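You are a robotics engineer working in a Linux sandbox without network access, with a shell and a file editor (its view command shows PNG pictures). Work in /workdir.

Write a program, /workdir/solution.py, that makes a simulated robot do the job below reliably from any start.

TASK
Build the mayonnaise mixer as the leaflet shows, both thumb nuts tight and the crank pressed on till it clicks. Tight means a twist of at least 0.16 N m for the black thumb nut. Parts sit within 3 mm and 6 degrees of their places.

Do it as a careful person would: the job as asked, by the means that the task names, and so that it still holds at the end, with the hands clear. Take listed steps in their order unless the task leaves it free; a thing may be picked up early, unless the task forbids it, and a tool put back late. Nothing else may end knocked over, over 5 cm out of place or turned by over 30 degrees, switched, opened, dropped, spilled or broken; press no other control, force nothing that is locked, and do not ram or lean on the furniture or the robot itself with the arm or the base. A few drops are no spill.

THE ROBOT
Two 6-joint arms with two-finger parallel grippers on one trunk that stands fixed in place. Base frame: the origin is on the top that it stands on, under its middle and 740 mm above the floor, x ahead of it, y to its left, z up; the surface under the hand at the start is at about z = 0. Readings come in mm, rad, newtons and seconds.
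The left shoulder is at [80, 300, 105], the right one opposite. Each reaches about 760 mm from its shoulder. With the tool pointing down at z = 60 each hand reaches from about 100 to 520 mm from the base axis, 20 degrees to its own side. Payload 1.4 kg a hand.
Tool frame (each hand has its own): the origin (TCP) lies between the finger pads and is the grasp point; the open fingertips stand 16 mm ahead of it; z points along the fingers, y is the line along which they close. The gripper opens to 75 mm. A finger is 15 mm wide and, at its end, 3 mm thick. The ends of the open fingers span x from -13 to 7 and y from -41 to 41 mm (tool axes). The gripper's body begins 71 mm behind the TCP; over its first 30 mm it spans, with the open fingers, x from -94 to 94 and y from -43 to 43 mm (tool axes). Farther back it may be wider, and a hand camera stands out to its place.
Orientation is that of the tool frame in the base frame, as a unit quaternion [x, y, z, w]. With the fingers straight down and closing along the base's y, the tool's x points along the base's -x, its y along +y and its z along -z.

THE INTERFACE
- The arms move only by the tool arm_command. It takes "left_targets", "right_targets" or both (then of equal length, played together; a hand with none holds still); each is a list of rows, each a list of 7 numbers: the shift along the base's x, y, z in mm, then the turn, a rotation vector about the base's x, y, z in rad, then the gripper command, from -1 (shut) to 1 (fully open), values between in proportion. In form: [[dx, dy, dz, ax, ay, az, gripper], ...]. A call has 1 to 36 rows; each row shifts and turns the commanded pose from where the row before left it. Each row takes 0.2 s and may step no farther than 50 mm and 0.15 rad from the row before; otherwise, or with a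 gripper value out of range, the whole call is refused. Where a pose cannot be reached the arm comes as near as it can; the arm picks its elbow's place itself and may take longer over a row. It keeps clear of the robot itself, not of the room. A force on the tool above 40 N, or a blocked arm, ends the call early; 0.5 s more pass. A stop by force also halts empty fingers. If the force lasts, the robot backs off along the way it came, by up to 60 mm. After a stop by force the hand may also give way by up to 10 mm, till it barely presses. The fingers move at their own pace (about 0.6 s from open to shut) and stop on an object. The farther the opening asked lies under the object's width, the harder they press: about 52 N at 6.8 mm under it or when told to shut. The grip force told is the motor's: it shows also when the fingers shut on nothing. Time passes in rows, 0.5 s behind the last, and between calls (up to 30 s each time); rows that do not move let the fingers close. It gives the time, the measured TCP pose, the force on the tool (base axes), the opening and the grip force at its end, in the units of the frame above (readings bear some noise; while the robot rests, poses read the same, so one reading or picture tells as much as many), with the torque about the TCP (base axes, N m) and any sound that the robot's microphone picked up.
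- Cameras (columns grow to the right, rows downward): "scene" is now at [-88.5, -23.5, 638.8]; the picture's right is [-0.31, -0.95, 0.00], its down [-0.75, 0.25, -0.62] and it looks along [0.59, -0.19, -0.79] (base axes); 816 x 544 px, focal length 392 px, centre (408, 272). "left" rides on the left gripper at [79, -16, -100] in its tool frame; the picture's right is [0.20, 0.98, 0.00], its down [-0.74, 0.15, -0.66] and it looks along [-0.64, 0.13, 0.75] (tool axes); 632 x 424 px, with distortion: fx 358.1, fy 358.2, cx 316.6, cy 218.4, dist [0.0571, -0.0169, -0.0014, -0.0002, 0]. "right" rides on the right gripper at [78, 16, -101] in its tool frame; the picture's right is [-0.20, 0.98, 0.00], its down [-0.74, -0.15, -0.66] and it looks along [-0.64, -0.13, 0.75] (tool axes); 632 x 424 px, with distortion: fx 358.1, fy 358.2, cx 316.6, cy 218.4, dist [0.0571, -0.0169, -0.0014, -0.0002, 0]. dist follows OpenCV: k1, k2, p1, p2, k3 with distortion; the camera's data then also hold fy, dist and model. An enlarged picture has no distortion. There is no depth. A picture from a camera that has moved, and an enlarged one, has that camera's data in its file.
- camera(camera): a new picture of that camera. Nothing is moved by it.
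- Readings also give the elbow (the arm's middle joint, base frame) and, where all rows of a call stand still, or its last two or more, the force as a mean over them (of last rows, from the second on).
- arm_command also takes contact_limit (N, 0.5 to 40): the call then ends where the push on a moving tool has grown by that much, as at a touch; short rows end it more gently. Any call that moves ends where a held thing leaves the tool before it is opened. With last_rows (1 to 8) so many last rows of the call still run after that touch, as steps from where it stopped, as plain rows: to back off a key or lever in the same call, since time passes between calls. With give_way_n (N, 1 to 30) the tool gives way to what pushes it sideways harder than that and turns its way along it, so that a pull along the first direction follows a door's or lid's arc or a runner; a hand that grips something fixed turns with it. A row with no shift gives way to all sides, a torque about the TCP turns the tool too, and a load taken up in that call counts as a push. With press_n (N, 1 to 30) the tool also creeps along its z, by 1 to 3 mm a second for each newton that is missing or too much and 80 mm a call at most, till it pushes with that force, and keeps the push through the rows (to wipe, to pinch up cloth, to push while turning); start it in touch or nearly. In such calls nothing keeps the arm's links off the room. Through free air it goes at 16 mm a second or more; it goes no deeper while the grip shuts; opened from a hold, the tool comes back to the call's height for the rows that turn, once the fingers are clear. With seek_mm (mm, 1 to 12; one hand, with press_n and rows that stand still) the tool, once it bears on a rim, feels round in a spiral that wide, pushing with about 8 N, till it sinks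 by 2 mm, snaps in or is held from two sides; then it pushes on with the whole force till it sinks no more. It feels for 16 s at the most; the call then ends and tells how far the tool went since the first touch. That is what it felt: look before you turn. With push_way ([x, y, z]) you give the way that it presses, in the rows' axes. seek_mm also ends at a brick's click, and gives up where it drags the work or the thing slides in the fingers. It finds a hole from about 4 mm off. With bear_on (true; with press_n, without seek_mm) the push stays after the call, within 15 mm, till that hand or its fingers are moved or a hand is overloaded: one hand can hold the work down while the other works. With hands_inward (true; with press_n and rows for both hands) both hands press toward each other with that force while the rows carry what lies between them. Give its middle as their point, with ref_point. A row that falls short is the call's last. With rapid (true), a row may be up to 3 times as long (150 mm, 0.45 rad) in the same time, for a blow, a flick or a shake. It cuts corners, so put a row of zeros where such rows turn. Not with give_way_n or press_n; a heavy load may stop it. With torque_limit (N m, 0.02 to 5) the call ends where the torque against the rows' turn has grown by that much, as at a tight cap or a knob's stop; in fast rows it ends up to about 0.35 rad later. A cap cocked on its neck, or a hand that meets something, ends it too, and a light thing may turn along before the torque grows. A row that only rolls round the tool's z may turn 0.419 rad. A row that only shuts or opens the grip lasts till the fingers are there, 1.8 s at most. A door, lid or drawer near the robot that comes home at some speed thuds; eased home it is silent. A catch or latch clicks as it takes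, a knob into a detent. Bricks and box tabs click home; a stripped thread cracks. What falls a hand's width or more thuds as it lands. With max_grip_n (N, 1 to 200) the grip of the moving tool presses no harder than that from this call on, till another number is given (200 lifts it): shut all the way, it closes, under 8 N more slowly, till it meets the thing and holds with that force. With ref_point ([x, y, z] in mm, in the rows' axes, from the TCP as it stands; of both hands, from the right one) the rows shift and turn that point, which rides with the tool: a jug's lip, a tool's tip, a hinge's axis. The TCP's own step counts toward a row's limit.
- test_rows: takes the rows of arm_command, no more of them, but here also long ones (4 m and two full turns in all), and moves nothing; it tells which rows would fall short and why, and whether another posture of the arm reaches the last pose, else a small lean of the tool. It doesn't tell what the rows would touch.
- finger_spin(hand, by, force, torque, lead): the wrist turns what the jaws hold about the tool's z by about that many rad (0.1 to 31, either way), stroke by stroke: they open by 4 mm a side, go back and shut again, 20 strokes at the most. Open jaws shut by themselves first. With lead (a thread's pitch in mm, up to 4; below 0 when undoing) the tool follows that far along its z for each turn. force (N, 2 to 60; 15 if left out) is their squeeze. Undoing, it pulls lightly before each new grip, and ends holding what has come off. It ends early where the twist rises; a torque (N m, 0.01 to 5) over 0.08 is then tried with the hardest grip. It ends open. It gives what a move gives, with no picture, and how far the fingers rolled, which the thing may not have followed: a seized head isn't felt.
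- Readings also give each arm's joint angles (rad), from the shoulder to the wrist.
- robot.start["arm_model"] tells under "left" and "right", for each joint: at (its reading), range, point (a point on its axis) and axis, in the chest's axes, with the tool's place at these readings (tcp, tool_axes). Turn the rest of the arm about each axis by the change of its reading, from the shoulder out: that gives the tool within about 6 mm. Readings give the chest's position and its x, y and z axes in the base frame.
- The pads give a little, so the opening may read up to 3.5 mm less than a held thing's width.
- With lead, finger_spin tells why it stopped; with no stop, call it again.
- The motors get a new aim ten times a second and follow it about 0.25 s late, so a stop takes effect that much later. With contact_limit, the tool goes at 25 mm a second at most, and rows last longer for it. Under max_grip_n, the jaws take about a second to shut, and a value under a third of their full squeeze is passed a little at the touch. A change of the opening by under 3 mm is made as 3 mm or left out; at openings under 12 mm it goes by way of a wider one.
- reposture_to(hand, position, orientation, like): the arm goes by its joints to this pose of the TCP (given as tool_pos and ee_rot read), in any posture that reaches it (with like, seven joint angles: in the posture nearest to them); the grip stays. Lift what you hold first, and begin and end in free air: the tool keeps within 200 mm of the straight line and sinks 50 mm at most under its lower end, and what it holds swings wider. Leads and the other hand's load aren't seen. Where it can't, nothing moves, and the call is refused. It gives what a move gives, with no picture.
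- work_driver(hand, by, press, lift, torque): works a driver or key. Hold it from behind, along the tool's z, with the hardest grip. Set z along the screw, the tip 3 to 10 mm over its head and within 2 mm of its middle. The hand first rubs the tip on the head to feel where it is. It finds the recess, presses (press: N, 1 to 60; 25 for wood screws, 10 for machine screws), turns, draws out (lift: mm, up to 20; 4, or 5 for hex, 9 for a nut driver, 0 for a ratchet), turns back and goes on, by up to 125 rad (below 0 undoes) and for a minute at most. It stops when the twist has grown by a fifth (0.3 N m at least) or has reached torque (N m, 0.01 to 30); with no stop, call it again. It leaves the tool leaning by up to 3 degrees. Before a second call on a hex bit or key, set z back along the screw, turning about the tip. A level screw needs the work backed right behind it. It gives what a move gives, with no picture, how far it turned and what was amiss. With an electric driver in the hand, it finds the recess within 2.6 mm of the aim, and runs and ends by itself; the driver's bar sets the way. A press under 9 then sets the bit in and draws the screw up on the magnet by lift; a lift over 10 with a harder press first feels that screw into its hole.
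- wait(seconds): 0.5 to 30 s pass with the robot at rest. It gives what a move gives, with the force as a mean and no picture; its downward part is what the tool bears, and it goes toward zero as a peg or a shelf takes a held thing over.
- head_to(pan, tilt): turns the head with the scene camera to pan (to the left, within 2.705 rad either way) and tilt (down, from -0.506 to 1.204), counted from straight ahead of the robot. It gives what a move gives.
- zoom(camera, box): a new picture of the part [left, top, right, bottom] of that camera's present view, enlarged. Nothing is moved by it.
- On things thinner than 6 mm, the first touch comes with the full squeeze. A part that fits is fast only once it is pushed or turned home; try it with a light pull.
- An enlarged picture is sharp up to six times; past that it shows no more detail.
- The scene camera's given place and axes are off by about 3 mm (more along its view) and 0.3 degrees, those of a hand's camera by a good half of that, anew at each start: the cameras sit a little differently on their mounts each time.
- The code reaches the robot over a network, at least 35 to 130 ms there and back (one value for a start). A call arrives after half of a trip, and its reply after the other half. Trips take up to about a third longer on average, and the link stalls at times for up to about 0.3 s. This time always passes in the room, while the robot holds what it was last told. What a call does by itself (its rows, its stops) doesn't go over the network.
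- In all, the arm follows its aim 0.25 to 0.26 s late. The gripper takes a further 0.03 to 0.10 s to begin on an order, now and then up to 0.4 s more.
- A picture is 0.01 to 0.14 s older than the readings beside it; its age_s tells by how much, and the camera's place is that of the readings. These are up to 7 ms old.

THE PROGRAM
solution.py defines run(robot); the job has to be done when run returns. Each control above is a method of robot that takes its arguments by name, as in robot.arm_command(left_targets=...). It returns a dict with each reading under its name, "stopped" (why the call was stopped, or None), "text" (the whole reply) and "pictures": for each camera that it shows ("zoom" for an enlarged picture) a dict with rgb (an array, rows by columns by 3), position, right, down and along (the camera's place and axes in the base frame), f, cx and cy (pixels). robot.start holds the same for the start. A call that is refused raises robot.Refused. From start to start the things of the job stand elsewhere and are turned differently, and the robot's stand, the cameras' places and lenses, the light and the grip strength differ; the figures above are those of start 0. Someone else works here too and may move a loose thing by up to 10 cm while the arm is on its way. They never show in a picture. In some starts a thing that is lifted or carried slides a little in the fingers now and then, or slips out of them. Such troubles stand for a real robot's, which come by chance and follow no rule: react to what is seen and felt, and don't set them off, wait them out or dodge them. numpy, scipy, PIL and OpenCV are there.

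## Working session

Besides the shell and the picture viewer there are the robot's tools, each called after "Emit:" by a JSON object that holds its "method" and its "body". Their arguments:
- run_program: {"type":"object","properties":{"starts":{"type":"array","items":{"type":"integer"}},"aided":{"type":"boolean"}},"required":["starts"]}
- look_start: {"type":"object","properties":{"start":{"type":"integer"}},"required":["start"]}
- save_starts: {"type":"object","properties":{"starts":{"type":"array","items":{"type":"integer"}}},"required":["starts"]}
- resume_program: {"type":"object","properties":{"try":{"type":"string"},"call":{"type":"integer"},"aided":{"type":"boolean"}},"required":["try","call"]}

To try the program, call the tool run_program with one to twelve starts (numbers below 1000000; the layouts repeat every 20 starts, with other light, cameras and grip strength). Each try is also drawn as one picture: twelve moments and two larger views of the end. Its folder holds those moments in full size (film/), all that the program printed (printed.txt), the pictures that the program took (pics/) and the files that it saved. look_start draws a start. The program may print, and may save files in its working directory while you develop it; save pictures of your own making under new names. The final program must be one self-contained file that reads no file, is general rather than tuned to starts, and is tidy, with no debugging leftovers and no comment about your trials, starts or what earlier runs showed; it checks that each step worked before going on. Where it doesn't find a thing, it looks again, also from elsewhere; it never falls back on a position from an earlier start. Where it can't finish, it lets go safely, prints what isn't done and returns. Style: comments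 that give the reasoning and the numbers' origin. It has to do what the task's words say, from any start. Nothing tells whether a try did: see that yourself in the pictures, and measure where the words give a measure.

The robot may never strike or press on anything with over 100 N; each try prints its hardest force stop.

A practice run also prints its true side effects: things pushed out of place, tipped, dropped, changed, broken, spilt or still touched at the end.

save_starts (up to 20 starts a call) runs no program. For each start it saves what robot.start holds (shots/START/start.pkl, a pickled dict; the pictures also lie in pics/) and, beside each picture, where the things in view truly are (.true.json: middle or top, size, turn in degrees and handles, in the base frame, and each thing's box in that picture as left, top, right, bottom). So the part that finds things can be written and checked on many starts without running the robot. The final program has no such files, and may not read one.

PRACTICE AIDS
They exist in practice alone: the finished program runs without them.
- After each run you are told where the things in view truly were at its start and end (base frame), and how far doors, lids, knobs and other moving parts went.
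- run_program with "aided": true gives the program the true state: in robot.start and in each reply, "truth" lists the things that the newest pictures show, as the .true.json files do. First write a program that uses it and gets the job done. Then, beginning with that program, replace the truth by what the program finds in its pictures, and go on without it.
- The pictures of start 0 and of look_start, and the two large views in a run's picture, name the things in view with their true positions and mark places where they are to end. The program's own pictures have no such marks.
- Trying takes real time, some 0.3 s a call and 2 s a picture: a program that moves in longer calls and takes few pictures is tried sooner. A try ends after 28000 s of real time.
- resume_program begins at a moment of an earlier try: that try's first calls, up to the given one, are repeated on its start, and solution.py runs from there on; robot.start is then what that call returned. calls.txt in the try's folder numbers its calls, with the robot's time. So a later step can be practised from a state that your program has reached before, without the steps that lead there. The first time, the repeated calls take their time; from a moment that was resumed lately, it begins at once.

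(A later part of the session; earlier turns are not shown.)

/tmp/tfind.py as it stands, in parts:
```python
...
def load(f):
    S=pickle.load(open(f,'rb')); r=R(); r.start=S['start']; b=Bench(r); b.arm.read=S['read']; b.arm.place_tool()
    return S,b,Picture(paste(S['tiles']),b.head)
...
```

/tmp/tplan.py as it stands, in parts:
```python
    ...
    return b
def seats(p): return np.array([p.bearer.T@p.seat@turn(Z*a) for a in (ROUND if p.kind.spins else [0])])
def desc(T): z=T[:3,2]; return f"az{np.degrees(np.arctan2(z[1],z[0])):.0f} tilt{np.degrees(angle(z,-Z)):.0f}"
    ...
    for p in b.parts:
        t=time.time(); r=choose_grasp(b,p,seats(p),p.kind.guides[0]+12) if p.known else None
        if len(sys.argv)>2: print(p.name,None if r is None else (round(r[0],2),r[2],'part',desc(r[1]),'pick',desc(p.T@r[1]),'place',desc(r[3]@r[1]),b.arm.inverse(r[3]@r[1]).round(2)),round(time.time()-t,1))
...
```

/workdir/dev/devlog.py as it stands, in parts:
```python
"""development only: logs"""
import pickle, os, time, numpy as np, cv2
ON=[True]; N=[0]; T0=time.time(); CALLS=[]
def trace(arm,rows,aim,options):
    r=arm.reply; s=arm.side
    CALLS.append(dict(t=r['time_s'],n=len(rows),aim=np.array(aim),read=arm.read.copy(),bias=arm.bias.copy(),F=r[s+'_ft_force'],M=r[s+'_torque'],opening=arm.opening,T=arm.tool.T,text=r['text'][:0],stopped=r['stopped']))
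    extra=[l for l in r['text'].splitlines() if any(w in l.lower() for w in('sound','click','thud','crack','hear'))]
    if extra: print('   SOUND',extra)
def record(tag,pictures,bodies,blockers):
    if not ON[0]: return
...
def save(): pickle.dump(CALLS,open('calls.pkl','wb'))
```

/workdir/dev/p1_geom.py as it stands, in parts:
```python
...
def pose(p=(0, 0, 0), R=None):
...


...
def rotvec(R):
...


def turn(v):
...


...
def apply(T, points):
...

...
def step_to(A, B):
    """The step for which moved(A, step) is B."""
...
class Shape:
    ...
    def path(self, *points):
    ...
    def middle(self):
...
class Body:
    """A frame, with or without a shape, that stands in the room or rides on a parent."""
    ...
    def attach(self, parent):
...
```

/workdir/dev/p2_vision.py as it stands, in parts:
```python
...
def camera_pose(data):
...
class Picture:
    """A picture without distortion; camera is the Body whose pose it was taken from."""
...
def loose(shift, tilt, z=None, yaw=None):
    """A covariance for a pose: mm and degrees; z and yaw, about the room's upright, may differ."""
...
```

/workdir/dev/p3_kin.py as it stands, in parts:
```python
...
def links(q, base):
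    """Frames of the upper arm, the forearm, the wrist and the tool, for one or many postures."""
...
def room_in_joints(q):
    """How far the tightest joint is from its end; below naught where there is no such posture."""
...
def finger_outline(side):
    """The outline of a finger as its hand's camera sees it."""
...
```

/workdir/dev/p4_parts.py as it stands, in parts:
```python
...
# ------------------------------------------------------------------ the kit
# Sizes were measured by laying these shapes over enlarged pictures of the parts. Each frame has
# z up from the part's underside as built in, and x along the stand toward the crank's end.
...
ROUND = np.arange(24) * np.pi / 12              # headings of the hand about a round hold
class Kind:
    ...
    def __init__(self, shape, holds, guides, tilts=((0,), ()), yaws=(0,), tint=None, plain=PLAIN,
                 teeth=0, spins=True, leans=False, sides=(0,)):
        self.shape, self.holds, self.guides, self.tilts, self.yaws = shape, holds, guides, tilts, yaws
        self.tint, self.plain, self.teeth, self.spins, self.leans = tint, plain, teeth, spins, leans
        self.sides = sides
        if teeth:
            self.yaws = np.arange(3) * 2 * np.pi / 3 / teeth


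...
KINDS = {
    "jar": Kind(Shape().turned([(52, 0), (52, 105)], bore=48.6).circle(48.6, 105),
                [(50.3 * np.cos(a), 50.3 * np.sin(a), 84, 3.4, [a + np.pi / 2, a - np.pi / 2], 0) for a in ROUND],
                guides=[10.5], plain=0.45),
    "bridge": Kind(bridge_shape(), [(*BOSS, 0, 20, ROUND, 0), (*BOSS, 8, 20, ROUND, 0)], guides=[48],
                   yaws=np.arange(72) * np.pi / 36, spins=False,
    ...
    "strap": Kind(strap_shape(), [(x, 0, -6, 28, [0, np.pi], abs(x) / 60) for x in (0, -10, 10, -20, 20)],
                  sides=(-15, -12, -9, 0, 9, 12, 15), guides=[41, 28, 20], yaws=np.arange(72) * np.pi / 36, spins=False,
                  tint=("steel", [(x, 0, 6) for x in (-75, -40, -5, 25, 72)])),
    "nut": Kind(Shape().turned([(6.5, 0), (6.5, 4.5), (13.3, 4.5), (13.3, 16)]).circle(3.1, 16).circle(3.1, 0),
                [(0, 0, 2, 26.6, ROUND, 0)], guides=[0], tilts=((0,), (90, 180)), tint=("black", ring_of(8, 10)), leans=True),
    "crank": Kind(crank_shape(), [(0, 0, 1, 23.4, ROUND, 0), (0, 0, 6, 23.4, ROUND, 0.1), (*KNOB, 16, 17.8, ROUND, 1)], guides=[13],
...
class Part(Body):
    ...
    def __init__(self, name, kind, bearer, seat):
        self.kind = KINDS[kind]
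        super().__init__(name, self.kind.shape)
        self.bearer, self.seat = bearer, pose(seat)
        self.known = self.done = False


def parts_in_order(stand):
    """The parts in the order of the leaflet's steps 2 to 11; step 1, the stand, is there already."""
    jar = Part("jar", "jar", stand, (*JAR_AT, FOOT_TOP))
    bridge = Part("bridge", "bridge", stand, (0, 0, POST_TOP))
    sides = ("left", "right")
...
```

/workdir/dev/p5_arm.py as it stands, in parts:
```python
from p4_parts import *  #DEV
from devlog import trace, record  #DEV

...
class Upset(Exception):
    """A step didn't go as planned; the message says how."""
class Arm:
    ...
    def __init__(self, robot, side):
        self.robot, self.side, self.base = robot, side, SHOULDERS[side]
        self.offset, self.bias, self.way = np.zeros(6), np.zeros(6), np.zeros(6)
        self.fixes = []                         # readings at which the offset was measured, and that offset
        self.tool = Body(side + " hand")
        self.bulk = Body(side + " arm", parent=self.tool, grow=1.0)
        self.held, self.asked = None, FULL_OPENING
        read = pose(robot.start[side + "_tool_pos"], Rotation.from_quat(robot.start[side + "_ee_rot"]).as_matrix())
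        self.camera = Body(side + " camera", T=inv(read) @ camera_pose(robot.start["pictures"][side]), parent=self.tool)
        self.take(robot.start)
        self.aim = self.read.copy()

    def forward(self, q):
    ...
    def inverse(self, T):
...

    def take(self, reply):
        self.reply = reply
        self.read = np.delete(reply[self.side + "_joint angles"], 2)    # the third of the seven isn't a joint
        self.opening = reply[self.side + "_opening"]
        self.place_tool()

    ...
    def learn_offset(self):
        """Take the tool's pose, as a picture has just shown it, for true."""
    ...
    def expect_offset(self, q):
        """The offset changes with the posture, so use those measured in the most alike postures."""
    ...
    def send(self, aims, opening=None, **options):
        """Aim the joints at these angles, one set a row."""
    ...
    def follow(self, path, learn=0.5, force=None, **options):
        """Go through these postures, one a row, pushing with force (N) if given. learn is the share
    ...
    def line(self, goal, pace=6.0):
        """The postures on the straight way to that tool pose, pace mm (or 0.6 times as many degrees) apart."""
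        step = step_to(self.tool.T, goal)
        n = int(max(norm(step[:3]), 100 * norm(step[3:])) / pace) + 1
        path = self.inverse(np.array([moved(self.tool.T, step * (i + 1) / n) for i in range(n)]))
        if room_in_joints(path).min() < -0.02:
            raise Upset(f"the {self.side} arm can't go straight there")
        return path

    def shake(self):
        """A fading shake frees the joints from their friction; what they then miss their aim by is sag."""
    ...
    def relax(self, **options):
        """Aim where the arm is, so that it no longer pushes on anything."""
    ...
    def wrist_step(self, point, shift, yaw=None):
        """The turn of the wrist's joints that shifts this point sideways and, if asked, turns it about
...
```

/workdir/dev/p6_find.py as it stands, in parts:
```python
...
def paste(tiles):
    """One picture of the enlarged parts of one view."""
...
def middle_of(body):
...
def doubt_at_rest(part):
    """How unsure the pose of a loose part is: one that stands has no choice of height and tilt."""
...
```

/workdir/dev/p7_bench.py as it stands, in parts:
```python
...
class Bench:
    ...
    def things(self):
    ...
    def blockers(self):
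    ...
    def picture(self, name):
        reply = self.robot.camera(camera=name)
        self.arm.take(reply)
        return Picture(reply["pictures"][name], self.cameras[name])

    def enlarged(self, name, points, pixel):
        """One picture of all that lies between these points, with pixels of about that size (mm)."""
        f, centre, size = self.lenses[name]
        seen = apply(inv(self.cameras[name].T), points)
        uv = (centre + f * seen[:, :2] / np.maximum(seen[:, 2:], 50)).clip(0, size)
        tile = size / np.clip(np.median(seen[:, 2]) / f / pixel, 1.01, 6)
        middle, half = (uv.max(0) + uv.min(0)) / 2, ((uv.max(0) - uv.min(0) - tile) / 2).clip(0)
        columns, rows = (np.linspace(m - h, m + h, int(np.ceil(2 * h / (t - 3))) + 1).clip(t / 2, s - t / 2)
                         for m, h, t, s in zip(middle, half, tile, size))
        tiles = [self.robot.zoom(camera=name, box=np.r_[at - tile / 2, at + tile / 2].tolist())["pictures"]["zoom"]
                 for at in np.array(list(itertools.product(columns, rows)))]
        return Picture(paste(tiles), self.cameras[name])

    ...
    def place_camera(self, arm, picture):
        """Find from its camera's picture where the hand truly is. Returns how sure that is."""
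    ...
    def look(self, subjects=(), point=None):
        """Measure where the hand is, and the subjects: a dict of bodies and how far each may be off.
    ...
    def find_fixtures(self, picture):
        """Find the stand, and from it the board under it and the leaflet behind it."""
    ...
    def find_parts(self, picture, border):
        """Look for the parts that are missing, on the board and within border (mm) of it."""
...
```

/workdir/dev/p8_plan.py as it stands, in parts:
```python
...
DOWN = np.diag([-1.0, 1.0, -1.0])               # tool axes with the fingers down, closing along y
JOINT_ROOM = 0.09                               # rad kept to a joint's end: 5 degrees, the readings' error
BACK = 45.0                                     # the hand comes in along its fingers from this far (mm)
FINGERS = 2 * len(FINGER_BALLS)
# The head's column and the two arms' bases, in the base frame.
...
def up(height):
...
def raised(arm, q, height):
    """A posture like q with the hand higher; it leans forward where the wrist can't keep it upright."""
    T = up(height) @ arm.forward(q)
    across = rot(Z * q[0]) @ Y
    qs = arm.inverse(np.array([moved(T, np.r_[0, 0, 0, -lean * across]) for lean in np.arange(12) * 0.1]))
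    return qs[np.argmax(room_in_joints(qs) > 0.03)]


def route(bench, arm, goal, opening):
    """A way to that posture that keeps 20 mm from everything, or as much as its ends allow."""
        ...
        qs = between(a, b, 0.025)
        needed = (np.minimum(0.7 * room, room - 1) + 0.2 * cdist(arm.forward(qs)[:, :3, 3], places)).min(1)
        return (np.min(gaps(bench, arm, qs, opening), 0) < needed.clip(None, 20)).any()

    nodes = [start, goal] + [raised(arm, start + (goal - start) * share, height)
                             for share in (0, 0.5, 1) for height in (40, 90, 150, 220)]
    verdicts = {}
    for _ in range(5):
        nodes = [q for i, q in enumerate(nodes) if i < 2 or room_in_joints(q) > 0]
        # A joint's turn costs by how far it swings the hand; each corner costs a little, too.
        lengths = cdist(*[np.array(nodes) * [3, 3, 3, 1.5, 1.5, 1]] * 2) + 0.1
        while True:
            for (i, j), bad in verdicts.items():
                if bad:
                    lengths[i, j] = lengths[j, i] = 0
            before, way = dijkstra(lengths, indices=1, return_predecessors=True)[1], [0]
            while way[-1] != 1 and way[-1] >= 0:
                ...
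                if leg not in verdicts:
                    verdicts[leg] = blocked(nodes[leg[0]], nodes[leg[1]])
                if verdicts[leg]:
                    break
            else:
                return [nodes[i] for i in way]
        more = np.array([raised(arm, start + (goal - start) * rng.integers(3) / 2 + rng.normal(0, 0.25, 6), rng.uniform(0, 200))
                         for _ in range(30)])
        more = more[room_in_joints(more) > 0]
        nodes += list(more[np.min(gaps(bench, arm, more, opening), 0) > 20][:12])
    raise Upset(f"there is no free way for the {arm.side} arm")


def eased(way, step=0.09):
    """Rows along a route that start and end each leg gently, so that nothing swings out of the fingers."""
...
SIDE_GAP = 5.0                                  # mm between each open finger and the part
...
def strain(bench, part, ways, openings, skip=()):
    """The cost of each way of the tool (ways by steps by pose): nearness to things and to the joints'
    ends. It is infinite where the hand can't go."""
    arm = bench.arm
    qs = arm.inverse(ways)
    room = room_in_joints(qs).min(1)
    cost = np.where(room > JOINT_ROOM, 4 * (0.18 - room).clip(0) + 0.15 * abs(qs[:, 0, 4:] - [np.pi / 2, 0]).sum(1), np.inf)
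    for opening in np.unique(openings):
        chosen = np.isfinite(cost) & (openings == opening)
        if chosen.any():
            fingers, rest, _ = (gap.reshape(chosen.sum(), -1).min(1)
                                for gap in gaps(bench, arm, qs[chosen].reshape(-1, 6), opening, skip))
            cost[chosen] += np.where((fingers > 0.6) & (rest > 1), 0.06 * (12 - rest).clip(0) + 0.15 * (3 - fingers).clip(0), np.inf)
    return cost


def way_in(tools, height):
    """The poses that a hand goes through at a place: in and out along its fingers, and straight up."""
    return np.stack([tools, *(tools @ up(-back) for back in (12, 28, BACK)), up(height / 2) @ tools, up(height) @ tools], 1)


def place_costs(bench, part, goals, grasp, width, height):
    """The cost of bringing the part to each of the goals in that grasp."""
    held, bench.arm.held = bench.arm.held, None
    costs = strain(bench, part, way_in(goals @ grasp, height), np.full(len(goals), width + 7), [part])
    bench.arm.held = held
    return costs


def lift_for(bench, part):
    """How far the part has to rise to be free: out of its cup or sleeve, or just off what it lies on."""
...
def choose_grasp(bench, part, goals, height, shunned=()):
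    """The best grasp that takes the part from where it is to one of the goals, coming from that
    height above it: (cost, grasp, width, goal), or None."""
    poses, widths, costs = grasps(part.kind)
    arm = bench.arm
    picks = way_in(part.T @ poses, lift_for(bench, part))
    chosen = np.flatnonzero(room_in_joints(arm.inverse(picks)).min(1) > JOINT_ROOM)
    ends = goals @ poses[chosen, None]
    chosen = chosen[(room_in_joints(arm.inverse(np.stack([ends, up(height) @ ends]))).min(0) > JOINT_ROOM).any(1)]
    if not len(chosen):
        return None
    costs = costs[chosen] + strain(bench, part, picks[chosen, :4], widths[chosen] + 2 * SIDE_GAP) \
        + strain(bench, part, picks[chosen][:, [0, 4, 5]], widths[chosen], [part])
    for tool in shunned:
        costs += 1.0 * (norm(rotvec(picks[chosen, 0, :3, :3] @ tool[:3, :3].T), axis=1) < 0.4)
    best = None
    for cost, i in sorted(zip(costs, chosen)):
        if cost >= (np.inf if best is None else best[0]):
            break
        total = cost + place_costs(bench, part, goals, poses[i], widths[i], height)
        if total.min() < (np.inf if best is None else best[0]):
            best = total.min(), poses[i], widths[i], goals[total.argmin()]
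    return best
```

```bash
cd /workdir; python - <<'E'
s=open('dev/p4_parts.py').read()
s=s.replace('''teeth=0, spins=True, leans=False, sides=(0,)):''','''teeth=0, spins=True, leans=False, sides=(0,), play=(0,)):''')
s=s.replace("self.sides = sides\n","self.sides, self.play = sides, play\n")
s=s.replace("sides=(-15, -12, -9, 0, 9, 12, 15), guides","sides=(-15, -12, -9, 0, 9, 12, 15), play=(-4.5, 4.5), guides")
s=s.replace("[(0, 0, 2, 26.6, ROUND, 0)], guides=[0]","[(0, 0, 2, 26.6, ROUND, 0)], guides=[14]")
s=s.replace('''        self.known = self.done = False
''','''        self.known = self.done = False

    def goals(self):
        """The poses in which it can be brought to its seat."""
        return np.array([self.bearer.T @ self.seat @ turn(Z * yaw) @ turn(X * deg(tilt))
                         for yaw in (ROUND if self.kind.spins else [0]) for tilt in self.kind.play])
''')
open('dev/p4_parts.py','w').write(s)
s=open('dev/p8_plan.py').read()
s=s.replace("JOINT_ROOM = 0.09                               # rad kept to a joint's end: 5 degrees, the readings' error","JOINT_ROOM = 0.05                               # rad kept to a joint's end, for its friction and sag")
s=s.replace("room = room_in_joints(qs).min(1)\n","room = arm.room(qs).min(1)\n")
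s=s.replace("room_in_joints(arm.inverse(picks))","arm.room(arm.inverse(picks))").replace("room_in_joints(arm.inverse(np.stack","arm.room(arm.inverse(np.stack")
s=s.replace("np.argmax(room_in_joints(qs) > 0.03)","np.argmax(arm.room(qs) > 0.03)").replace("i < 2 or room_in_joints(q) > 0","i < 2 or arm.room(q) > 0").replace("more[room_in_joints(more) > 0]","more[arm.room(more) > 0]")
s=s.replace('''def way_in(tools, height):
    """The poses that a hand goes through at a place: in and out along its fingers, and straight up."""
    return np.stack([tools, *(tools @ up(-back) for back in (12, 28, BACK)), up(height / 2) @ tools, up(height) @ tools], 1)
''','''def way_in(tools, height, back=BACK):
    """The poses that a hand goes through at a place: in and out along its fingers, and straight up."""
    return np.stack([tools, *(tools @ up(-share * back) for share in (0.3, 0.6, 1)),
                     up(height / 2) @ tools, up(height) @ tools], 1)
''')
s=s.replace("way_in(goals @ grasp, height), np.full","way_in(goals @ grasp, height, AWAY), np.full")
s=s.replace("FINGERS = 2","AWAY = 28.0                                     # and leaves as far, which takes the fingertips off any part\nFINGERS = 2")
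open('dev/p8_plan.py','w').write(s)
s=open('dev/p5_arm.py').read()
s=s.replace('''    def take(self, reply):''','''    def room(self, q):
        return room_in_joints(q - self.offset)

    def take(self, reply):''')
s=s.replace("if room_in_joints(path).min() < -0.02:","if self.room(path).min() < -0.02:")
open('dev/p5_arm.py','w').write(s)
s=open('/tmp/tplan.py').read()
s=s.replace("def seats(p): return np.array([p.bearer.T@p.seat@turn(Z*a) for a in (ROUND if p.kind.spins else [0])])","def seats(p): return p.goals()").replace("guides[0]+12","guides[0]+6")
open('/tmp/tplan.py','w').write(s)
E
python /tmp/tplan.py '[0,9]' v | grep -i 'strap\|pin'
cat > dev/p9_job.py <<'E'
from p8_plan import *  #DEV


# ------------------------------------------------------------------ the job

PARK = np.array([-2.4, 0.35, 1.15, 1.45, np.pi / 2, 0])     # the right arm, out of the scene camera's view
WATCH = np.array([0.11, 0.09, 1.12, 1.36, 2.57, 1.91])      # the left camera looks at the stand from its side
HOVER = 3.0                                                 # mm over a hole or pin at which a part is lined up
# What the scene camera searches: the board with a hand's width round it, and the leaflet.
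WORK_PLACE = np.array([(x, y, 0) for x in (110, 580) for y in (-720, 140)]
                      + [(x, y, 150) for x in (230, 560) for y in (-500, 100)] + [(710, y, 270) for y in (-470, -40)], float)


class Job(Bench):
    """The right hand builds. The left one only holds its camera, as the parts lie beyond its reach."""

    # ---- getting about

    def travel(self, goal, opening=None, arm=None):
        arm = arm or self.arm
        wide = arm.opening if opening is None else max(opening, arm.opening)
        way = route(self, arm, goal, wide)
        arm.expect_offset(goal)
        arm.follow(eased(way), opening=opening)

    def trim(self, body, goal, point=np.zeros(3), yaw=False):
        """Take out what that point of the hand or its load is off to the side, with the wrist alone."""
        for _ in range(3):
            here = apply(body.T, point)
            miss, turned = apply(goal, point) - here, step_to(body.T, goal)[5] if yaw else None
            print('      trim', miss.round(2), np.degrees(step_to(body.T, goal)[3:]).round(1))  #DEV
            if norm(miss[:2]) < 0.4 and abs(turned or 0) < 0.004:
                break
            self.arm.follow([self.arm.q + self.arm.wrist_step(here, miss, turned)], learn=0)

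    def bring(self, body, goal, point=np.zeros(3), yaw=False):
        """Bring the hand or its load to that pose, through free air."""
        arm = self.arm
        for _ in range(4):
            miss = step_to(body.T, goal)
            print('      bring', miss[:3].round(1), np.degrees(miss[3:]).round(1))  #DEV
            if norm(miss[:2]) < 2 and abs(miss[2]) < 1 and norm(miss[3:]) < deg(0.8):
                break
            arm.follow(arm.line(goal @ inv(body.T) @ arm.tool.T))
        self.trim(body, goal, point, yaw)

    # ---- getting ready

    def fit_camera_to_fingers(self):
        """The camera sits a little differently each time; the open fingers in its picture tell how."""
        arm = self.arm
        fingers = [Body("finger", finger_outline(side), pose(Y * side * arm.opening / 2), arm.tool) for side in (1, -1)]
        before = arm.camera.local  #DEV
        _, seen = fit([Picture(self.robot.start["pictures"]["right"], arm.camera)], fingers, {arm.camera: loose(1.7, 0.17)}, [], 12)
        print('camera', step_to(before, arm.camera.local).round(3), list(seen.values()))  #DEV

    def get_ready(self):
        arm, watcher = self.arm, self.watcher
        self.fit_camera_to_fingers()
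        arm.follow(eased([arm.q, PARK]))
        self.robot.head_to(pan=-0.45, tilt=0.85)
        self.head.T = camera_pose(self.robot.camera(camera="scene")["pictures"]["scene"])
        picture = self.enlarged("scene", WORK_PLACE, 0.5)
        self.find_fixtures(picture)
        if not self.fixtures:
            raise Upset("the stand isn't to be seen")
        self.find_parts(picture, 110)
        record("survey", [picture], self.things(), self.blockers())  #DEV
        self.travel(WATCH, arm=watcher)
        watcher.shake()
        picture = self.picture("left")
        sure = self.place_camera(watcher, picture)
        record("watcher", [picture], self.things(), self.blockers())  #DEV
        print('watcher', sure, np.degrees(watcher.inverse(watcher.tool.T) - watcher.read).round(1))  #DEV
        watcher.learn_offset()
        # Till its camera has placed it, the hand may be 25 mm off, so its first look is from high up.
        self.travel(arm.inverse(pose(self.stand.T[:3, 3] + [30, -60, 290], rot(-Y * 0.8) @ DOWN)), 50)
        arm.shake()
        self.look()
        print('offset', np.degrees(arm.offset).round(1), 'bias', arm.bias.round(3))  #DEV

    # ---- taking a part

    def see(self, part, doubt, point=None):
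        """Measure the part's pose anew; it has to be there."""
        subjects = {part: doubt}
        if point is not None and isinstance(part.bearer, Part):
            subjects[part.bearer] = loose(0.4, 0.5, z=0.2, yaw=2 if part.bearer.kind.spins else 0.3)
        before = part.T
        self.look(subjects, point)
        d = step_to(before, part.T); print('      part', d[:3].round(1), np.degrees(d[3:]).round(1), 'at', middle_of(part).round(1))  #DEV
        if self.seen.get(part, 0) < 0.55:
            part.T = before
            raise Upset(f"the {part.name} isn't where it was")

    def take(self, part, grasp, width):
        arm = self.arm
        print('   grasp', grasp[:3, 3].round(), 'q', arm.inverse(part.T @ grasp).round(2))  #DEV
        self.travel(arm.inverse(part.T @ grasp @ up(-BACK)), width + 2 * SIDE_GAP)
        for back in (14, 0):
            self.see(part, doubt_at_rest(part))
            self.bring(arm.tool, part.T @ grasp @ up(-back))
        arm.send([arm.aim], opening=0)
        print('   opening', arm.opening, width, arm.reply['right_finger_force'])  #DEV
        if not -min(4.5, 0.8 * width) < arm.opening - width < 2.5:
            raise Upset(f"the fingers didn't close on the {part.name} as they should")
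        height = lift_for(self, part)
        part.attach(arm.tool)
        arm.held = part
        # The jaws have pushed it to their middle.
        part.local = pose(-Y * apply(part.local, grasp[:3, 3])[1]) @ part.local
        arm.follow(arm.line(up(height) @ arm.tool.T, 4), learn=0)
        self.see(part, loose(1.5, 3))

    # ---- putting it in its place

    def height(self, part):
        return (inv(part.bearer.T @ part.seat) @ part.T)[2, 3]

    def over_seat(self, part, height):
        """The pose at that height over the seat that is nearest to the part's own, and the point of
        the part that is then level with the first thing that it has to go into or over."""
        seat = part.bearer.T @ part.seat @ up(height)
        yaw = rotvec(inv(seat) @ part.T)[2] if part.kind.spins else 0
        tilt = min(part.kind.play, key=lambda tilt: abs(rotvec(inv(seat) @ part.T)[0] - deg(tilt)))
        return (seat @ turn(Z * yaw) @ turn(X * deg(tilt)),
                Z * np.clip(part.kind.guides[0] - height, 0, part.shape.skin[:, 2].max()))

    def line_up(self, part, height):
        for _ in range(4):
            goal, point = self.over_seat(part, height)
            self.bring(part, goal, point, not part.kind.spins)
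            self.see(part, loose(0.7, 1), apply(part.T, point))
            goal, point = self.over_seat(part, height)
            miss = step_to(part.T @ pose(point), goal @ pose(point))
            print('    lined up?', miss[:3].round(1), np.degrees(miss[3:]).round(1))  #DEV
            if norm(miss[:2]) < 1 and abs(miss[2]) < 2 and norm(miss[3:]) < deg(1.5):
                break
        self.trim(part, goal, point, not part.kind.spins)

    def lower(self, part, height, stride):
        """Lower the part to that height. Returns whether it got there."""
        arm, idle = self.arm, 0
        while self.height(part) > height + 1 and idle < 2:
            before = self.height(part)
            goal, point = self.over_seat(part, max(before - stride, height - 1))
            shift = apply(goal, point) - apply(part.T, point)
            arm.follow(arm.line(pose(shift) @ arm.tool.T, 2), learn=0, force=-2.0 * idle * Z)
            idle = 0 if before - self.height(part) > 0.7 else idle + 1
            goal, point = self.over_seat(part, self.height(part))
            print('      lower', round(self.height(part), 1), (apply(goal, point) - apply(part.T, point))[:2].round(1), arm.reply['right_ft_force'])  #DEV
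        return idle < 2

    def seat(self, part):
        guides = part.kind.guides
        for guide, below in zip(guides, guides[1:] + [-HOVER - 1]):
            for _ in range(5):
                self.line_up(part, guide + HOVER)
                if self.lower(part, guide - 4, 3):
                    break
            else:
                raise Upset(f"the {part.name} doesn't go in")
            self.lower(part, below + HOVER, 8)
        if self.height(part) > 2:
            raise Upset(f"the {part.name} doesn't go all the way down")

    def let_go(self, part, bearer):
        arm = self.arm
        arm.relax()
        arm.send([arm.aim], opening=arm.opening + 9)
        part.attach(bearer)
        arm.held = None
        arm.follow(arm.line(arm.tool.T @ up(-AWAY), 5), learn=0)

    def put(self, part, width):
        arm, grasp, height = self.arm, inv(part.local), part.kind.guides[0] + 2 * HOVER
        goals = part.goals()
        costs = place_costs(self, part, goals, grasp, width, height)
        if not np.isfinite(costs.min()):
            raise Upset(f"the {part.name} can't be put in as it is held")
        tool = goals[costs.argmin()] @ grasp
        self.travel(raised(arm, arm.inverse(up(height) @ tool), 12))
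        self.see(part, loose(1.5, 2), apply(part.T, np.zeros(3)))
        self.seat(part)
        self.let_go(part, part.bearer)
        self.see(part, loose(1, 2), middle_of(part))
        print('   seated', step_to(part.bearer.T @ part.seat, part.T).round(2))  #DEV

    def build_in(self, part):
        if not part.known:
            raise Upset(f"the {part.name} isn't to be found")
        plan = choose_grasp(self, part, part.goals(), part.kind.guides[0] + 2 * HOVER)
        if plan is None:
            raise Upset(f"the {part.name} can't be taken as it lies")
        self.take(part, *plan[1:3])
        self.put(part, plan[2])
        part.done = True

    def build(self):
        for part in self.parts:
            if not part.done:
                checkpoint(self, part.name)  #DEV
                self.build_in(part)
E
cat >> dev/devlog.py <<'E'
class Counting:
    """wraps the robot: counts calls, for resume_program"""
    def __init__(s,robot): s._r=robot; s.start=robot.start; s.Refused=robot.Refused; s.n=0; s.last=robot.start; s.truth={}
    def __getattr__(s,name):
        f=getattr(s._r,name)
        def call(**k):
            s.n+=1; r=f(**k); s.last=r
            for t in r.get('truth') or []: s.truth.setdefault(r['time_s'],[]).append(t)
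            return r
        return call
def _shared(robot):
    from p4_parts import KINDS
    d={'robot':robot}
    for k,v in KINDS.items(): d['kind '+k]=v; d['shape '+k]=v.shape
    return d
def checkpoint(job,name):
    robot=job.robot; ids={id(v):k for k,v in _shared(robot).items()}
    class P(pickle.Pickler):
        def persistent_id(s,o): return ids.get(id(o))
    job.arm.take(robot.wait(seconds=0.5))
    for a in (job.arm,job.watcher): a.reply={k:v for k,v in dict(a.reply).items() if k!='pictures'}
    os.makedirs('/workdir/states',exist_ok=True)
    key=state_key(robot.last)
    with open('/workdir/states/%s.pkl'%key,'wb') as f: P(f).dump((job,robot.n))
    print('== %s  call %d  t %.0f  real %.0f'%(name,robot.n,robot.last['time_s'],time.time()-T0),flush=True)
def state_key(r): return '%.1f_%.0f'%(r['time_s'],1000*r['left_joint angles'][1])
def restore(robot):
    import glob
    sh=_shared(robot)
    class U(pickle.Unpickler):
        def persistent_load(s,k): return sh[k]
    t=robot.start['time_s']; fs=glob.glob('/workdir/states/*.pkl')
    def cost(f):
        a,b=os.path.basename(f)[:-4].split('_'); return abs(float(a)-t)+abs(float(b)-1000*robot.start['left_joint angles'][1])
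    f=min(fs,key=cost); print('restoring',f,cost(f))
    job,robot.n=U(open(f,'rb')).load(); print('joint mismatch',(job.arm.read-np.delete(robot.start['right_joint angles'],2)).round(3))
    job.arm.take(robot.start); return job
E
sed -i 's/from devlog import trace, record  #DEV/from devlog import trace, record, checkpoint  #DEV/' dev/p5_arm.py
cat > dev/run_dev.py <<'E'
import sys; sys.path.insert(0,'/workdir/dev')
from p9_job import *
import devlog, pickle, traceback
np.set_printoptions(linewidth=200,suppress=True,precision=3)
def run(robot):
    robot=devlog.Counting(robot)
    try:
        if robot.start['time_s']>0: job=devlog.restore(robot)
        else: job=Job(robot); job.get_ready()
        job.build()
    except Exception: traceback.print_exc(file=sys.stdout)
    devlog.save(); pickle.dump(robot.truth,open('truth.pkl','wb'))
E
cp dev/run_dev.py solution.py
```

```text
strap (np.float64(2.94), np.int64(28), 'part', 'az130 tilt12', 'pick', 'az40 tilt12', 'place', 'az29 tilt15', array([ 0.36, -0.26,  1.84,  1.3 ,  1.53, -1.22])) 0.3
drip pin (np.float64(1.15), np.int64(16), 'part', 'az75 tilt38', 'pick', 'az-15 tilt38', 'place', 'az15 tilt38', array([ 0.33, -0.57,  1.87,  1.18,  1.61,  0.05])) 0.1
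strap None 0.0
drip pin (np.float64(1.39), np.int64(16), 'part', 'az75 tilt45', 'pick', 'az-15 tilt45', 'place', 'az15 tilt45', array([ 0.55, -0.83,  2.  ,  1.21,  1.77,  0.21])) 0.1
9 0.5 1.3 1.3 1.2 0.7 --right small gear 0.8 --strap 0.5 0.7 --crank 1.1 1.4 2
```

Emit:
{"method": "run_program", "body": {"starts": [3], "aided": true}}

```text
start 3: the program ran to its end; ended at 8 s after 3 calls; force stops 0; side effects: none; picture: runs/009_start3/film.png
truly, at the start (base frame, mm): mixer jar middle [424.0, 21.0, 65.0], turned -70.0 degrees; mixer bridge middle [499.0, -245.0, 26.0], turned -90.0 degrees; wire beater middle [290.0, 40.0, 76.0], turned -90.0 degrees; small gear middle [193.0, -406.0, 7.0], turned -84.0 degrees; wire beater middle [485.0, -96.0, 76.0], turned 31.0 degrees; small gear middle [271.0, -445.0, 19.0], turned 40.0 degrees; large gear middle [497.0, -410.0, 41.0], turned 131.0 degrees; gear strap middle [425.0, -245.0, 23.0], turned -90.0 degrees; oil funnel middle [435.0, -518.0, 49.0], turned 32.0 degrees; drip pin middle [500.0, -480.0, 50.0], turned -90.0 degrees; black thumb nut middle [207.0, -458.0, 8.0], turned -129.0 degrees; black thumb nut middle [410.0, -451.0, 20.0], turned 111.0 degrees; mixer crank middle [339.0, -489.0, 23.0], turned -76.0 degrees; red napkin middle [481.0, 226.0, 18.0], its own corners [[499.0, 219.0, 8.0], [533.0, 145.0, 10.0], [459.0, 111.0, 1.0], [379.0, 328.0, 1.0]], 33% lying open; blue peg tin middle [270.0, 290.0, 15.0], turned -90.0 degrees; clothes peg middle [260.0, 195.0, 6.0], turned -90.0 degrees
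truly, at the end (base frame, mm): mixer jar middle [424.0, 21.0, 65.0], turned -70.0 degrees; mixer bridge middle [499.0, -245.0, 26.0], turned -90.0 degrees; wire beater middle [290.0, 40.0, 76.0], turned -90.0 degrees; small gear middle [193.0, -406.0, 7.0], turned -84.0 degrees; wire beater middle [485.0, -96.0, 76.0], turned 31.0 degrees; small gear middle [271.0, -445.0, 19.0], turned 40.0 degrees; large gear middle [497.0, -410.0, 41.0], turned 131.0 degrees; gear strap middle [425.0, -245.0, 23.0], turned -90.0 degrees; oil funnel middle [435.0, -518.0, 49.0], turned 32.0 degrees; drip pin middle [500.0, -480.0, 50.0], turned -90.0 degrees; black thumb nut middle [207.0, -458.0, 8.0], turned -129.0 degrees; black thumb nut middle [410.0, -451.0, 20.0], turned 111.0 degrees; mixer crank middle [339.0, -489.0, 23.0], turned -76.0 degrees; red napkin middle [481.0, 226.0, 18.0], its own corners [[499.0, 219.0, 8.0], [533.0, 145.0, 10.0], [459.0, 111.0, 1.0], [379.0, 328.0, 1.0]], 33% lying open; blue peg tin middle [270.0, 290.0, 15.0], turned -90.0 degrees; clothes peg middle [260.0, 195.0, 6.0], turned -90.0 degrees
camera [-0.714 -0.053 -3.133 -0.002  0.     0.001] [(np.float64(0.834621572161342), 108), (np.float64(0.766892141825116), 109)]
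Traceback (most recent call last):
  File "solution.py", line 9, in run
    else: job=Job(robot); job.get_ready()
                          ~~~~~~~~~~~~~^^
  File "/workdir/dev/p9_job.py", line 62, in get_ready
    self.head.T = camera_pose(self.robot.camera(camera="scene")["pictures"]["scene"])
                              ~~~~~~~~~~~~~~~~~^^^^^^^^^^^^^^^^
  File "/workdir/dev/devlog.py", line 25, in call
    for t in r.get('truth') or []: s.truth.setdefault(r['time_s'],[]).append(t)
                                                      ~^^^^^^^^^^
KeyError: 'time_s'
```

```bash
cd /workdir; python - <<'E'
s=open('dev/devlog.py').read()
s=s.replace("s.last=r\n","s.last=r if 'time_s' in r else s.last\n").replace("s.truth.setdefault(r['time_s'],[])","s.truth.setdefault(s.n,[])")
open('dev/devlog.py','w').write(s)
s=open('dev/p7_bench.py').read()
s=s.replace('''        reply = self.robot.camera(camera=name)
        self.arm.take(reply)
        return Picture(reply["pictures"][name], self.cameras[name])''','''        data = self.robot.camera(camera=name)["pictures"][name]
        if name == "right":  #DEV
            d = step_to(self.arm.forward(self.arm.read) @ self.arm.nominal, camera_pose(data))  #DEV
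            if norm(d[:3]) > 0.6: print('      CREEP', d.round(3))  #DEV
        return Picture(data, self.cameras[name])''')
s=s.replace('''        return Picture(paste(tiles), self.cameras[name])''','''        if name != "scene" and not self.__dict__.get('_z'): self._z = 1; print('ZOOM', tile, columns, rows, [{k: v for k, v in dict(t).items() if k != 'rgb'} for t in tiles], self.watcher.forward(self.watcher.read) @ self.watcher.nominal)  #DEV
        return Picture(paste(tiles), self.cameras[name])''')
open('dev/p7_bench.py','w').write(s)
s=open('dev/p5_arm.py').read()
s=s.replace("        self.take(robot.start)\n","        self.nominal = self.camera.local  #DEV\n        self.take(robot.start)\n")
open('dev/p5_arm.py','w').write(s)
E
```

```text
(no output)
```

Emit:
{"method": "run_program", "body": {"starts": [3]}}

```text
start 3: the program ran to its end; ended at 36 s after 17 calls; force stops 0; side effects: none; picture: runs/010_start3/film.png
truly, at the start (base frame, mm): mixer jar middle [424.0, 21.0, 65.0], turned -70.0 degrees; mixer bridge middle [499.0, -245.0, 26.0], turned -90.0 degrees; wire beater middle [290.0, 40.0, 76.0], turned -90.0 degrees; small gear middle [193.0, -406.0, 7.0], turned -84.0 degrees; wire beater middle [485.0, -96.0, 76.0], turned 31.0 degrees; small gear middle [271.0, -445.0, 19.0], turned 40.0 degrees; large gear middle [497.0, -410.0, 41.0], turned 131.0 degrees; gear strap middle [425.0, -245.0, 23.0], turned -90.0 degrees; oil funnel middle [435.0, -518.0, 49.0], turned 32.0 degrees; drip pin middle [500.0, -480.0, 50.0], turned -90.0 degrees; black thumb nut middle [207.0, -458.0, 8.0], turned -129.0 degrees; black thumb nut middle [410.0, -451.0, 20.0], turned 111.0 degrees; mixer crank middle [339.0,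 -489.0, 23.0], turned -76.0 degrees; red napkin middle [481.0, 226.0, 18.0], its own corners [[499.0, 219.0, 8.0], [533.0, 145.0, 10.0], [459.0, 111.0, 1.0], [379.0, 328.0, 1.0]], 33% lying open; blue peg tin middle [270.0, 290.0, 15.0], turned -90.0 degrees; clothes peg middle [260.0, 195.0, 6.0], turned -90.0 degrees
truly, at the end (base frame, mm): mixer jar middle [424.0, 21.0, 65.0], turned -70.0 degrees; mixer bridge middle [499.0, -245.0, 26.0], turned -90.0 degrees; wire beater middle [290.0, 40.0, 76.0], turned -90.0 degrees; small gear middle [193.0, -406.0, 7.0], turned -84.0 degrees; wire beater middle [485.0, -96.0, 76.0], turned 31.0 degrees; small gear middle [271.0, -445.0, 19.0], turned 40.0 degrees; large gear middle [497.0, -410.0, 41.0], turned 131.0 degrees; gear strap middle [425.0, -245.0, 23.0], turned -90.0 degrees; oil funnel middle [435.0, -518.0, 49.0], turned 32.0 degrees; drip pin middle [500.0, -480.0, 50.0], turned -90.0 degrees; black thumb nut middle [207.0, -458.0, 8.0], turned -129.0 degrees; black thumb nut middle [410.0, -451.0, 20.0], turned 111.0 degrees; mixer crank middle [339.0, -489.0, 23.0], turned -76.0 degrees; red napkin middle [481.0, 226.0, 18.0], its own corners [[499.0, 219.0, 8.0], [533.0, 145.0, 10.0], [459.0, 111.0, 1.0], [379.0, 328.0, 1.0]], 33% lying open; clothes peg middle [260.0, 195.0, 6.0], turned -90.0 degrees; blue peg tin middle [270.0, 290.0, 15.0], turned -90.0 degrees
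camera [-0.714 -0.053 -3.133 -0.002  0.     0.001] [(np.float64(0.834621572161342), 108), (np.float64(0.766892141825116), 109)]
{'stand': array([  0.81, 920.  ]), "stand's foot": array([  0.66, 216.  ]), 'board': array([  0.75, 321.  ]), 'rack': array([  0.68, 510.  ]), 'leaflet': array([  0.75, 923.  ])}
   bridge 1.08 [ 495. -239.   26.] 0 True
   strap 1.13 [ 421. -239.   23.] 1 True
   jar 1.13 [420.  27.  65.] 1 True
   left beater 1.01 [482. -90.  76.] 1 True
   right beater 0.96 [286.  46.  76.] 1 True
   funnel 1.13 [ 433. -512.   48.] 0 True
   large gear 1.0 [ 494. -404.   41.] 0 True
   drip pin 0.98 [ 497. -474.   50.] 0 True
   crank 1.08 [ 336. -483.   23.] 89 True
   left small gear 1.0 [ 190. -401.    8.] 0 True
   right small gear 1.0 [ 268. -440.   20.] 0 True
   left thumb nut 1.13 [ 407. -445.   20.] 1 True
   right thumb nut 1.04 [ 204. -453.    8.] 1 True
Traceback (most recent call last):
  File "solution.py", line 9, in run
    else: job=Job(robot); job.get_ready()
                          ~~~~~~~~~~~~~^^
  File "/workdir/dev/p9_job.py", line 70, in get_ready
    watcher.shake()
    ~~~~~~~~~~~~~^^
  File "/workdir/dev/p5_arm.py", line 131, in shake
    self.send(swings + [centre])
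    ~~~~~~~~~^^^^^^^^^^^^^^^^^^^
  File "/workdir/dev/p5_arm.py", line 96, in send
    self.take(self.robot.arm_command(**{self.side + "_targets": np.array(rows[i:i + 36]).tolist()}, **options))
              ~~~~~~~~~~~~~~~~~~~~~~^^^^^^^^^^^^^^^^^^^^^^^^^^^^^^^^^^^^^^^^^^^^^^^^^^^^^^^^^^^^^^^^^^^^^^^^^^
  File "/workdir/dev/devlog.py", line 24, in call
    s.n+=1; r=f(**k); s.last=r if 'time_s' in r else s.last
              ~^^^^^
Refused: row 1 steps farther than a row can; nothing moved
```

```bash
cd /workdir; python - <<'E'
import pickle,numpy as np
np.set_printoptions(linewidth=200,suppress=True,precision=3)
for c in pickle.load(open('runs/010_start3/calls.pkl','rb')): print(c['t'],c['n'],c['aim'],c['read'],c['stopped'])
E
cat runs/010_start3/calls.txt | tail -3
```

```text
6.8 30 [-2.409  0.334  1.131  1.471  1.547  0.018] [-2.402  0.363  1.141  1.456  1.559  0.003] None
36.4 30 [0.119 0.074 1.101 1.382 2.594 1.928] [-0.045  0.129  1.047  1.407  0.621 -1.868] None
14 9.0 s zoom
15 9.1 s zoom
16 36.4 s arm_command
```

```bash
cd /workdir; python - <<'E'
import pickle,numpy as np,sys
sys.path.insert(0,'dev')
from p5_arm import *
np.set_printoptions(linewidth=200,suppress=True,precision=3)
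s=pickle.load(open('shots/0/start.pkl','rb'))
for side in('left','right'):
    m=s['arm_model'][side]; print(side,m)
    q=np.delete(s[side+'_joint angles'],2); print(links(q,SHOULDERS[side])[3][:3], s[side+'_tool_pos'], Rotation.from_quat(s[side+'_ee_rot']).as_matrix())
E
```

```text
left {'at': [0.0089, 0.43249, 0.0, 1.33675, 1.37148, 1.55317, 0.01902], 'range': [[-2.58309, 3.01942], [-1.53589, 2.05949], [0.0, 0.0], [0.03491, 3.05433], [-1.53589, 1.53589], [0.03491, 3.10669], [-2.05949, 2.05949]], 'point': [[60.0, 300.0, -40.9], [80.0, 299.8, 0.0], [80.0, 299.8, 0.0], [190.6, 298.8, 239.7], [442.6, 296.5, 250.3], [482.2, 296.2, 176.3], [442.7, 295.9, 141.0]], 'axis': [[0.0, 0.0, -1.0], [0.009, 1.0, 0.0], [0.0, 0.0, 0.0], [0.009, 1.0, 0.0], [0.009, 1.0, 0.0], [1.0, -0.009, 0.001], [-0.0008, 0.0177, 0.9998]], 'slides': [False, False, False, False, False, False, False], 'tcp': [398.9, 293.2, 10.0], 'tool_axes': [[-1.0, -0.01, -0.0006], [-0.01, 0.9998, -0.0177], [0.0008, -0.0177, -0.9998]]}
[[ -1.      0.01   -0.001 398.664]
 [  0.01    1.      0.018 306.843]
 [  0.001   0.018  -1.    114.726]] [399.0, 293.0, 114.9] [[-1.    -0.01   0.   ]
 [-0.01   1.    -0.018]
 [ 0.    -0.018 -1.   ]]
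right {'at': [-1.09048, 0.39392, 0.0, 1.38719, 1.37305, 1.57725, -1.07146], 'range': [[-2.58309, 3.01942], [-1.53589, 2.05949], [0.0, 0.0], [0.03491, 3.05433], [-1.53589, 1.53589], [0.03491, 3.10669], [-2.05949, 2.05949]], 'point': [[60.0, -300.0, -40.9], [69.3, -317.7, 0.0], [69.3, -317.7, 0.0], [116.1, -407.6, 243.8], [232.6, -631.2, 251.4], [250.4, -665.4, 176.9], [231.7, -630.1, 142.1]], 'axis': [[0.0, 0.0, 1.0], [0.8868, 0.4621, 0.0], [0.0, 0.0, 0.0], [0.8868, 0.4621, 0.0], [0.8868, 0.4621, 0.0], [-0.462, 0.8868, 0.0126], [-0.0116, 0.0081, -0.9999]], 'slides': [False, False, False, False, False, False, False], 'tcp': [186.2, -628.2, 11.6], 'tool_axes': [[-0.9998, 0.019, 0.0117], [0.0191, 0.9998, 0.0079], [-0.0116, 0.0081, -0.9999]]}
[[  -1.       0.019   -0.013  185.749]
 [   0.019    1.       0.009 -627.961]
 [   0.013    0.009   -1.     116.389]] [186.1, -628.3, 116.7] [[-1.     0.02  -0.012]
 [ 0.02   1.     0.008]
 [ 0.012  0.008 -1.   ]]
```

```bash
cd /workdir; python - <<'E'
s=open('dev/p5_arm.py').read()
s=s.replace('''        self.opening = reply[self.side + "_opening"]
''','''        if self.side == "left":                 # it is the right arm's mirror image
            self.read = self.read * [-1, 1, 1, 1, -1, -1] + [0, 0, 0, 0, np.pi, 0]
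        self.opening = reply[self.side + "_opening"]
''')
open('dev/p5_arm.py','w').write(s)
E
```

```text
(no output)
```

Emit:
{"method": "run_program", "body": {"starts": [3]}}

```text
start 3: the program ran to its end; ended at 76 s after 41 calls; force stops 0; side effects: mixer jar is still touched; picture: runs/011_start3/film.png
truly, at the start (base frame, mm): mixer jar middle [424.0, 21.0, 65.0], turned -70.0 degrees; mixer bridge middle [499.0, -245.0, 26.0], turned -90.0 degrees; wire beater middle [290.0, 40.0, 76.0], turned -90.0 degrees; small gear middle [193.0, -406.0, 7.0], turned -84.0 degrees; wire beater middle [485.0, -96.0, 76.0], turned 31.0 degrees; small gear middle [271.0, -445.0, 19.0], turned 40.0 degrees; large gear middle [497.0, -410.0, 41.0], turned 131.0 degrees; gear strap middle [425.0, -245.0, 23.0], turned -90.0 degrees; oil funnel middle [435.0, -518.0, 49.0], turned 32.0 degrees; drip pin middle [500.0, -480.0, 50.0], turned -90.0 degrees; black thumb nut middle [207.0, -458.0, 8.0], turned -129.0 degrees; black thumb nut middle [410.0, -451.0, 20.0], turned 111.0 degrees; mixer crank middle [339.0, -489.0, 23.0], turned -76.0 degrees; red napkin middle [481.0, 226.0, 18.0], its own corners [[499.0, 219.0, 8.0], [533.0, 145.0, 10.0], [459.0, 111.0, 1.0], [379.0, 328.0, 1.0]], 33% lying open; blue peg tin middle [270.0, 290.0, 15.0], turned -90.0 degrees; clothes peg middle [260.0, 195.0, 6.0], turned -90.0 degrees
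truly, at the end (base frame, mm): mixer jar middle [436.0, 37.0, 67.0], turned -69.0 degrees; mixer bridge middle [499.0, -245.0, 26.0], turned -90.0 degrees; wire beater middle [290.0, 40.0, 76.0], turned -90.0 degrees; small gear middle [193.0, -406.0, 7.0], turned -84.0 degrees; wire beater middle [485.0, -96.0, 76.0], turned 31.0 degrees; small gear middle [271.0, -445.0, 19.0], turned 40.0 degrees; large gear middle [497.0, -410.0, 41.0], turned 131.0 degrees; gear strap middle [425.0, -245.0, 23.0], turned -90.0 degrees; oil funnel middle [435.0, -518.0, 49.0], turned 32.0 degrees; drip pin middle [500.0, -480.0, 50.0], turned -90.0 degrees; black thumb nut middle [207.0, -458.0, 8.0], turned -129.0 degrees; black thumb nut middle [410.0, -451.0, 20.0], turned 111.0 degrees; mixer crank middle [339.0, -489.0, 23.0], turned -76.0 degrees; mixer leaflet middle [661.0, -184.0, 133.0], turned -91.0 degrees; red napkin middle [481.0, 226.0, 18.0], its own corners [[499.0, 219.0, 8.0], [533.0, 145.0, 10.0], [459.0, 111.0, 1.0], [379.0, 328.0, 1.0]], 33% lying open; grey drying board middle [385.0, -255.0, 24.0], turned -90.0 degrees
ue
   left beater 1.01 [482. -90.  76.] 1 True
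   right beater 0.97 [286.  46.  76.] 1 True
   funnel 1.13 [ 433. -512.   48.] 0 True
   large gear 1.0 [ 494. -404.   41.] 0 True
   drip pin 0.98 [ 497. -474.   50.] 0 True
   crank 1.08 [ 336. -483.   23.] 89 True
   left small gear 1.0 [ 268. -440.   20.] 0 True
   right small gear 1.0 [ 190. -401.    8.] 0 True
   left thumb nut 1.13 [ 407. -445.   20.] 1 True
   right thumb nut 1.04 [ 204. -453.    8.] 1 True
watcher 0.9869513428006633 [ 0.5  0.9 -0.7  3.8 -0.6 -1.9]
      CREEP [-1.044 -0.249  0.244 -0.001 -0.001  0.002]
    look 3 sure 1.09 hand [ -3.4   3.7 -13.3] [-1.6  4.1  2.9] {}
offset [ 1.2  1.6  0.1  2.4  0.1 -2.4] bias [ 0.005  0.005 -0.004 -0.003  0.005  0.003]
== jar  call 23  t 54  real 59
   grasp [ 22. -46. 103.] q [ 0.64  0.63  1.03  1.07  1.57 -0.02]
      CREEP [-0.938 -0.664  0.286 -0.001 -0.001  0.001]
      tries [np.float64(0.41), np.float64(0.96)]
    look 4 sure 0.96 hand [10.7 -8.1  8.1] [-0.7 -0.2 -0.3] {'jar': 1.52}
      part [-0.8  0.1 -0.4] [ 0.2 -0.1 -1.6] at [419.3  27.   64.7]
      bring [ -2.1  13.5 -40.3] [ 1.2  0.6 -1. ]
      bring [ -1.8  -0.3 -10.1] [-1.   1.  -0.4]
      bring [-1.5  0.5 -8.7] [-0.3  1.3  0.4]
      bring [-1.2 -0.8 -8.3] [-0.6  1.2 -0.2]
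      trim [-0.65 -0.94 -7.66] [-0.7  1.  -0.1]
      trim [-1.21 -0.02 -8.17] [-0.4  1.2  0.2]
      trim [-0.75 -0.71 -7.7 ] [-0.6  1.   0.1]
      CREEP [-0.961 -0.355  0.062  0.     0.001  0.001]
    look 5 sure 0.95 hand [ 0.9 -3.4 -0.3] [-0.3  0.  -0.2] {'jar': 1.1}
      part [ 1.8  5.1 -0.1] [ 0.7 -0.4  0.2] at [420.8  31.5  64.6]
      bring [  4.1   9.8 -20.7] [0.5 0.6 0.5]
      bring [ -4.7  -2.7 -19.4] [-2.2  2.5  0.1]
      bring [ -4.6  -2.1 -18.7] [-1.8  2.7  0.3]
      bring [ -4.2  -3.5 -18. ] [-1.9  2.6 -0.3]
      trim [ -4.64  -3.03 -17.02] [-1.8  2.6  0.1]
      trim [ -3.92  -3.64 -17.36] [-1.9  2.2  0.1]
      trim [ -4.04  -2.69 -17.22] [-1.6  2.3  0.2]
   opening 0.0 3.4 40.3
Traceback (most recent call last):
  File "solution.py", line 10, in run
    job.build()
    ~~~~~~~~~^^
  File "/workdir/dev/p9_job.py", line 203, in build
    self.build_in(part)
    ~~~~~~~~~~~~~^^^^^^
  File "/workdir/dev/p9_job.py", line 195, in build_in
    self.take(part, *plan[1:3])
    ~~~~~~~~~^^^^^^^^^^^^^^^^^^
  File "/workdir/dev/p9_job.py", line 106, in take
    raise Upset(f"the fingers didn't close on the {part.name} as they should")
p5_arm.Upset: the fingers didn't close on the jar as they should
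```

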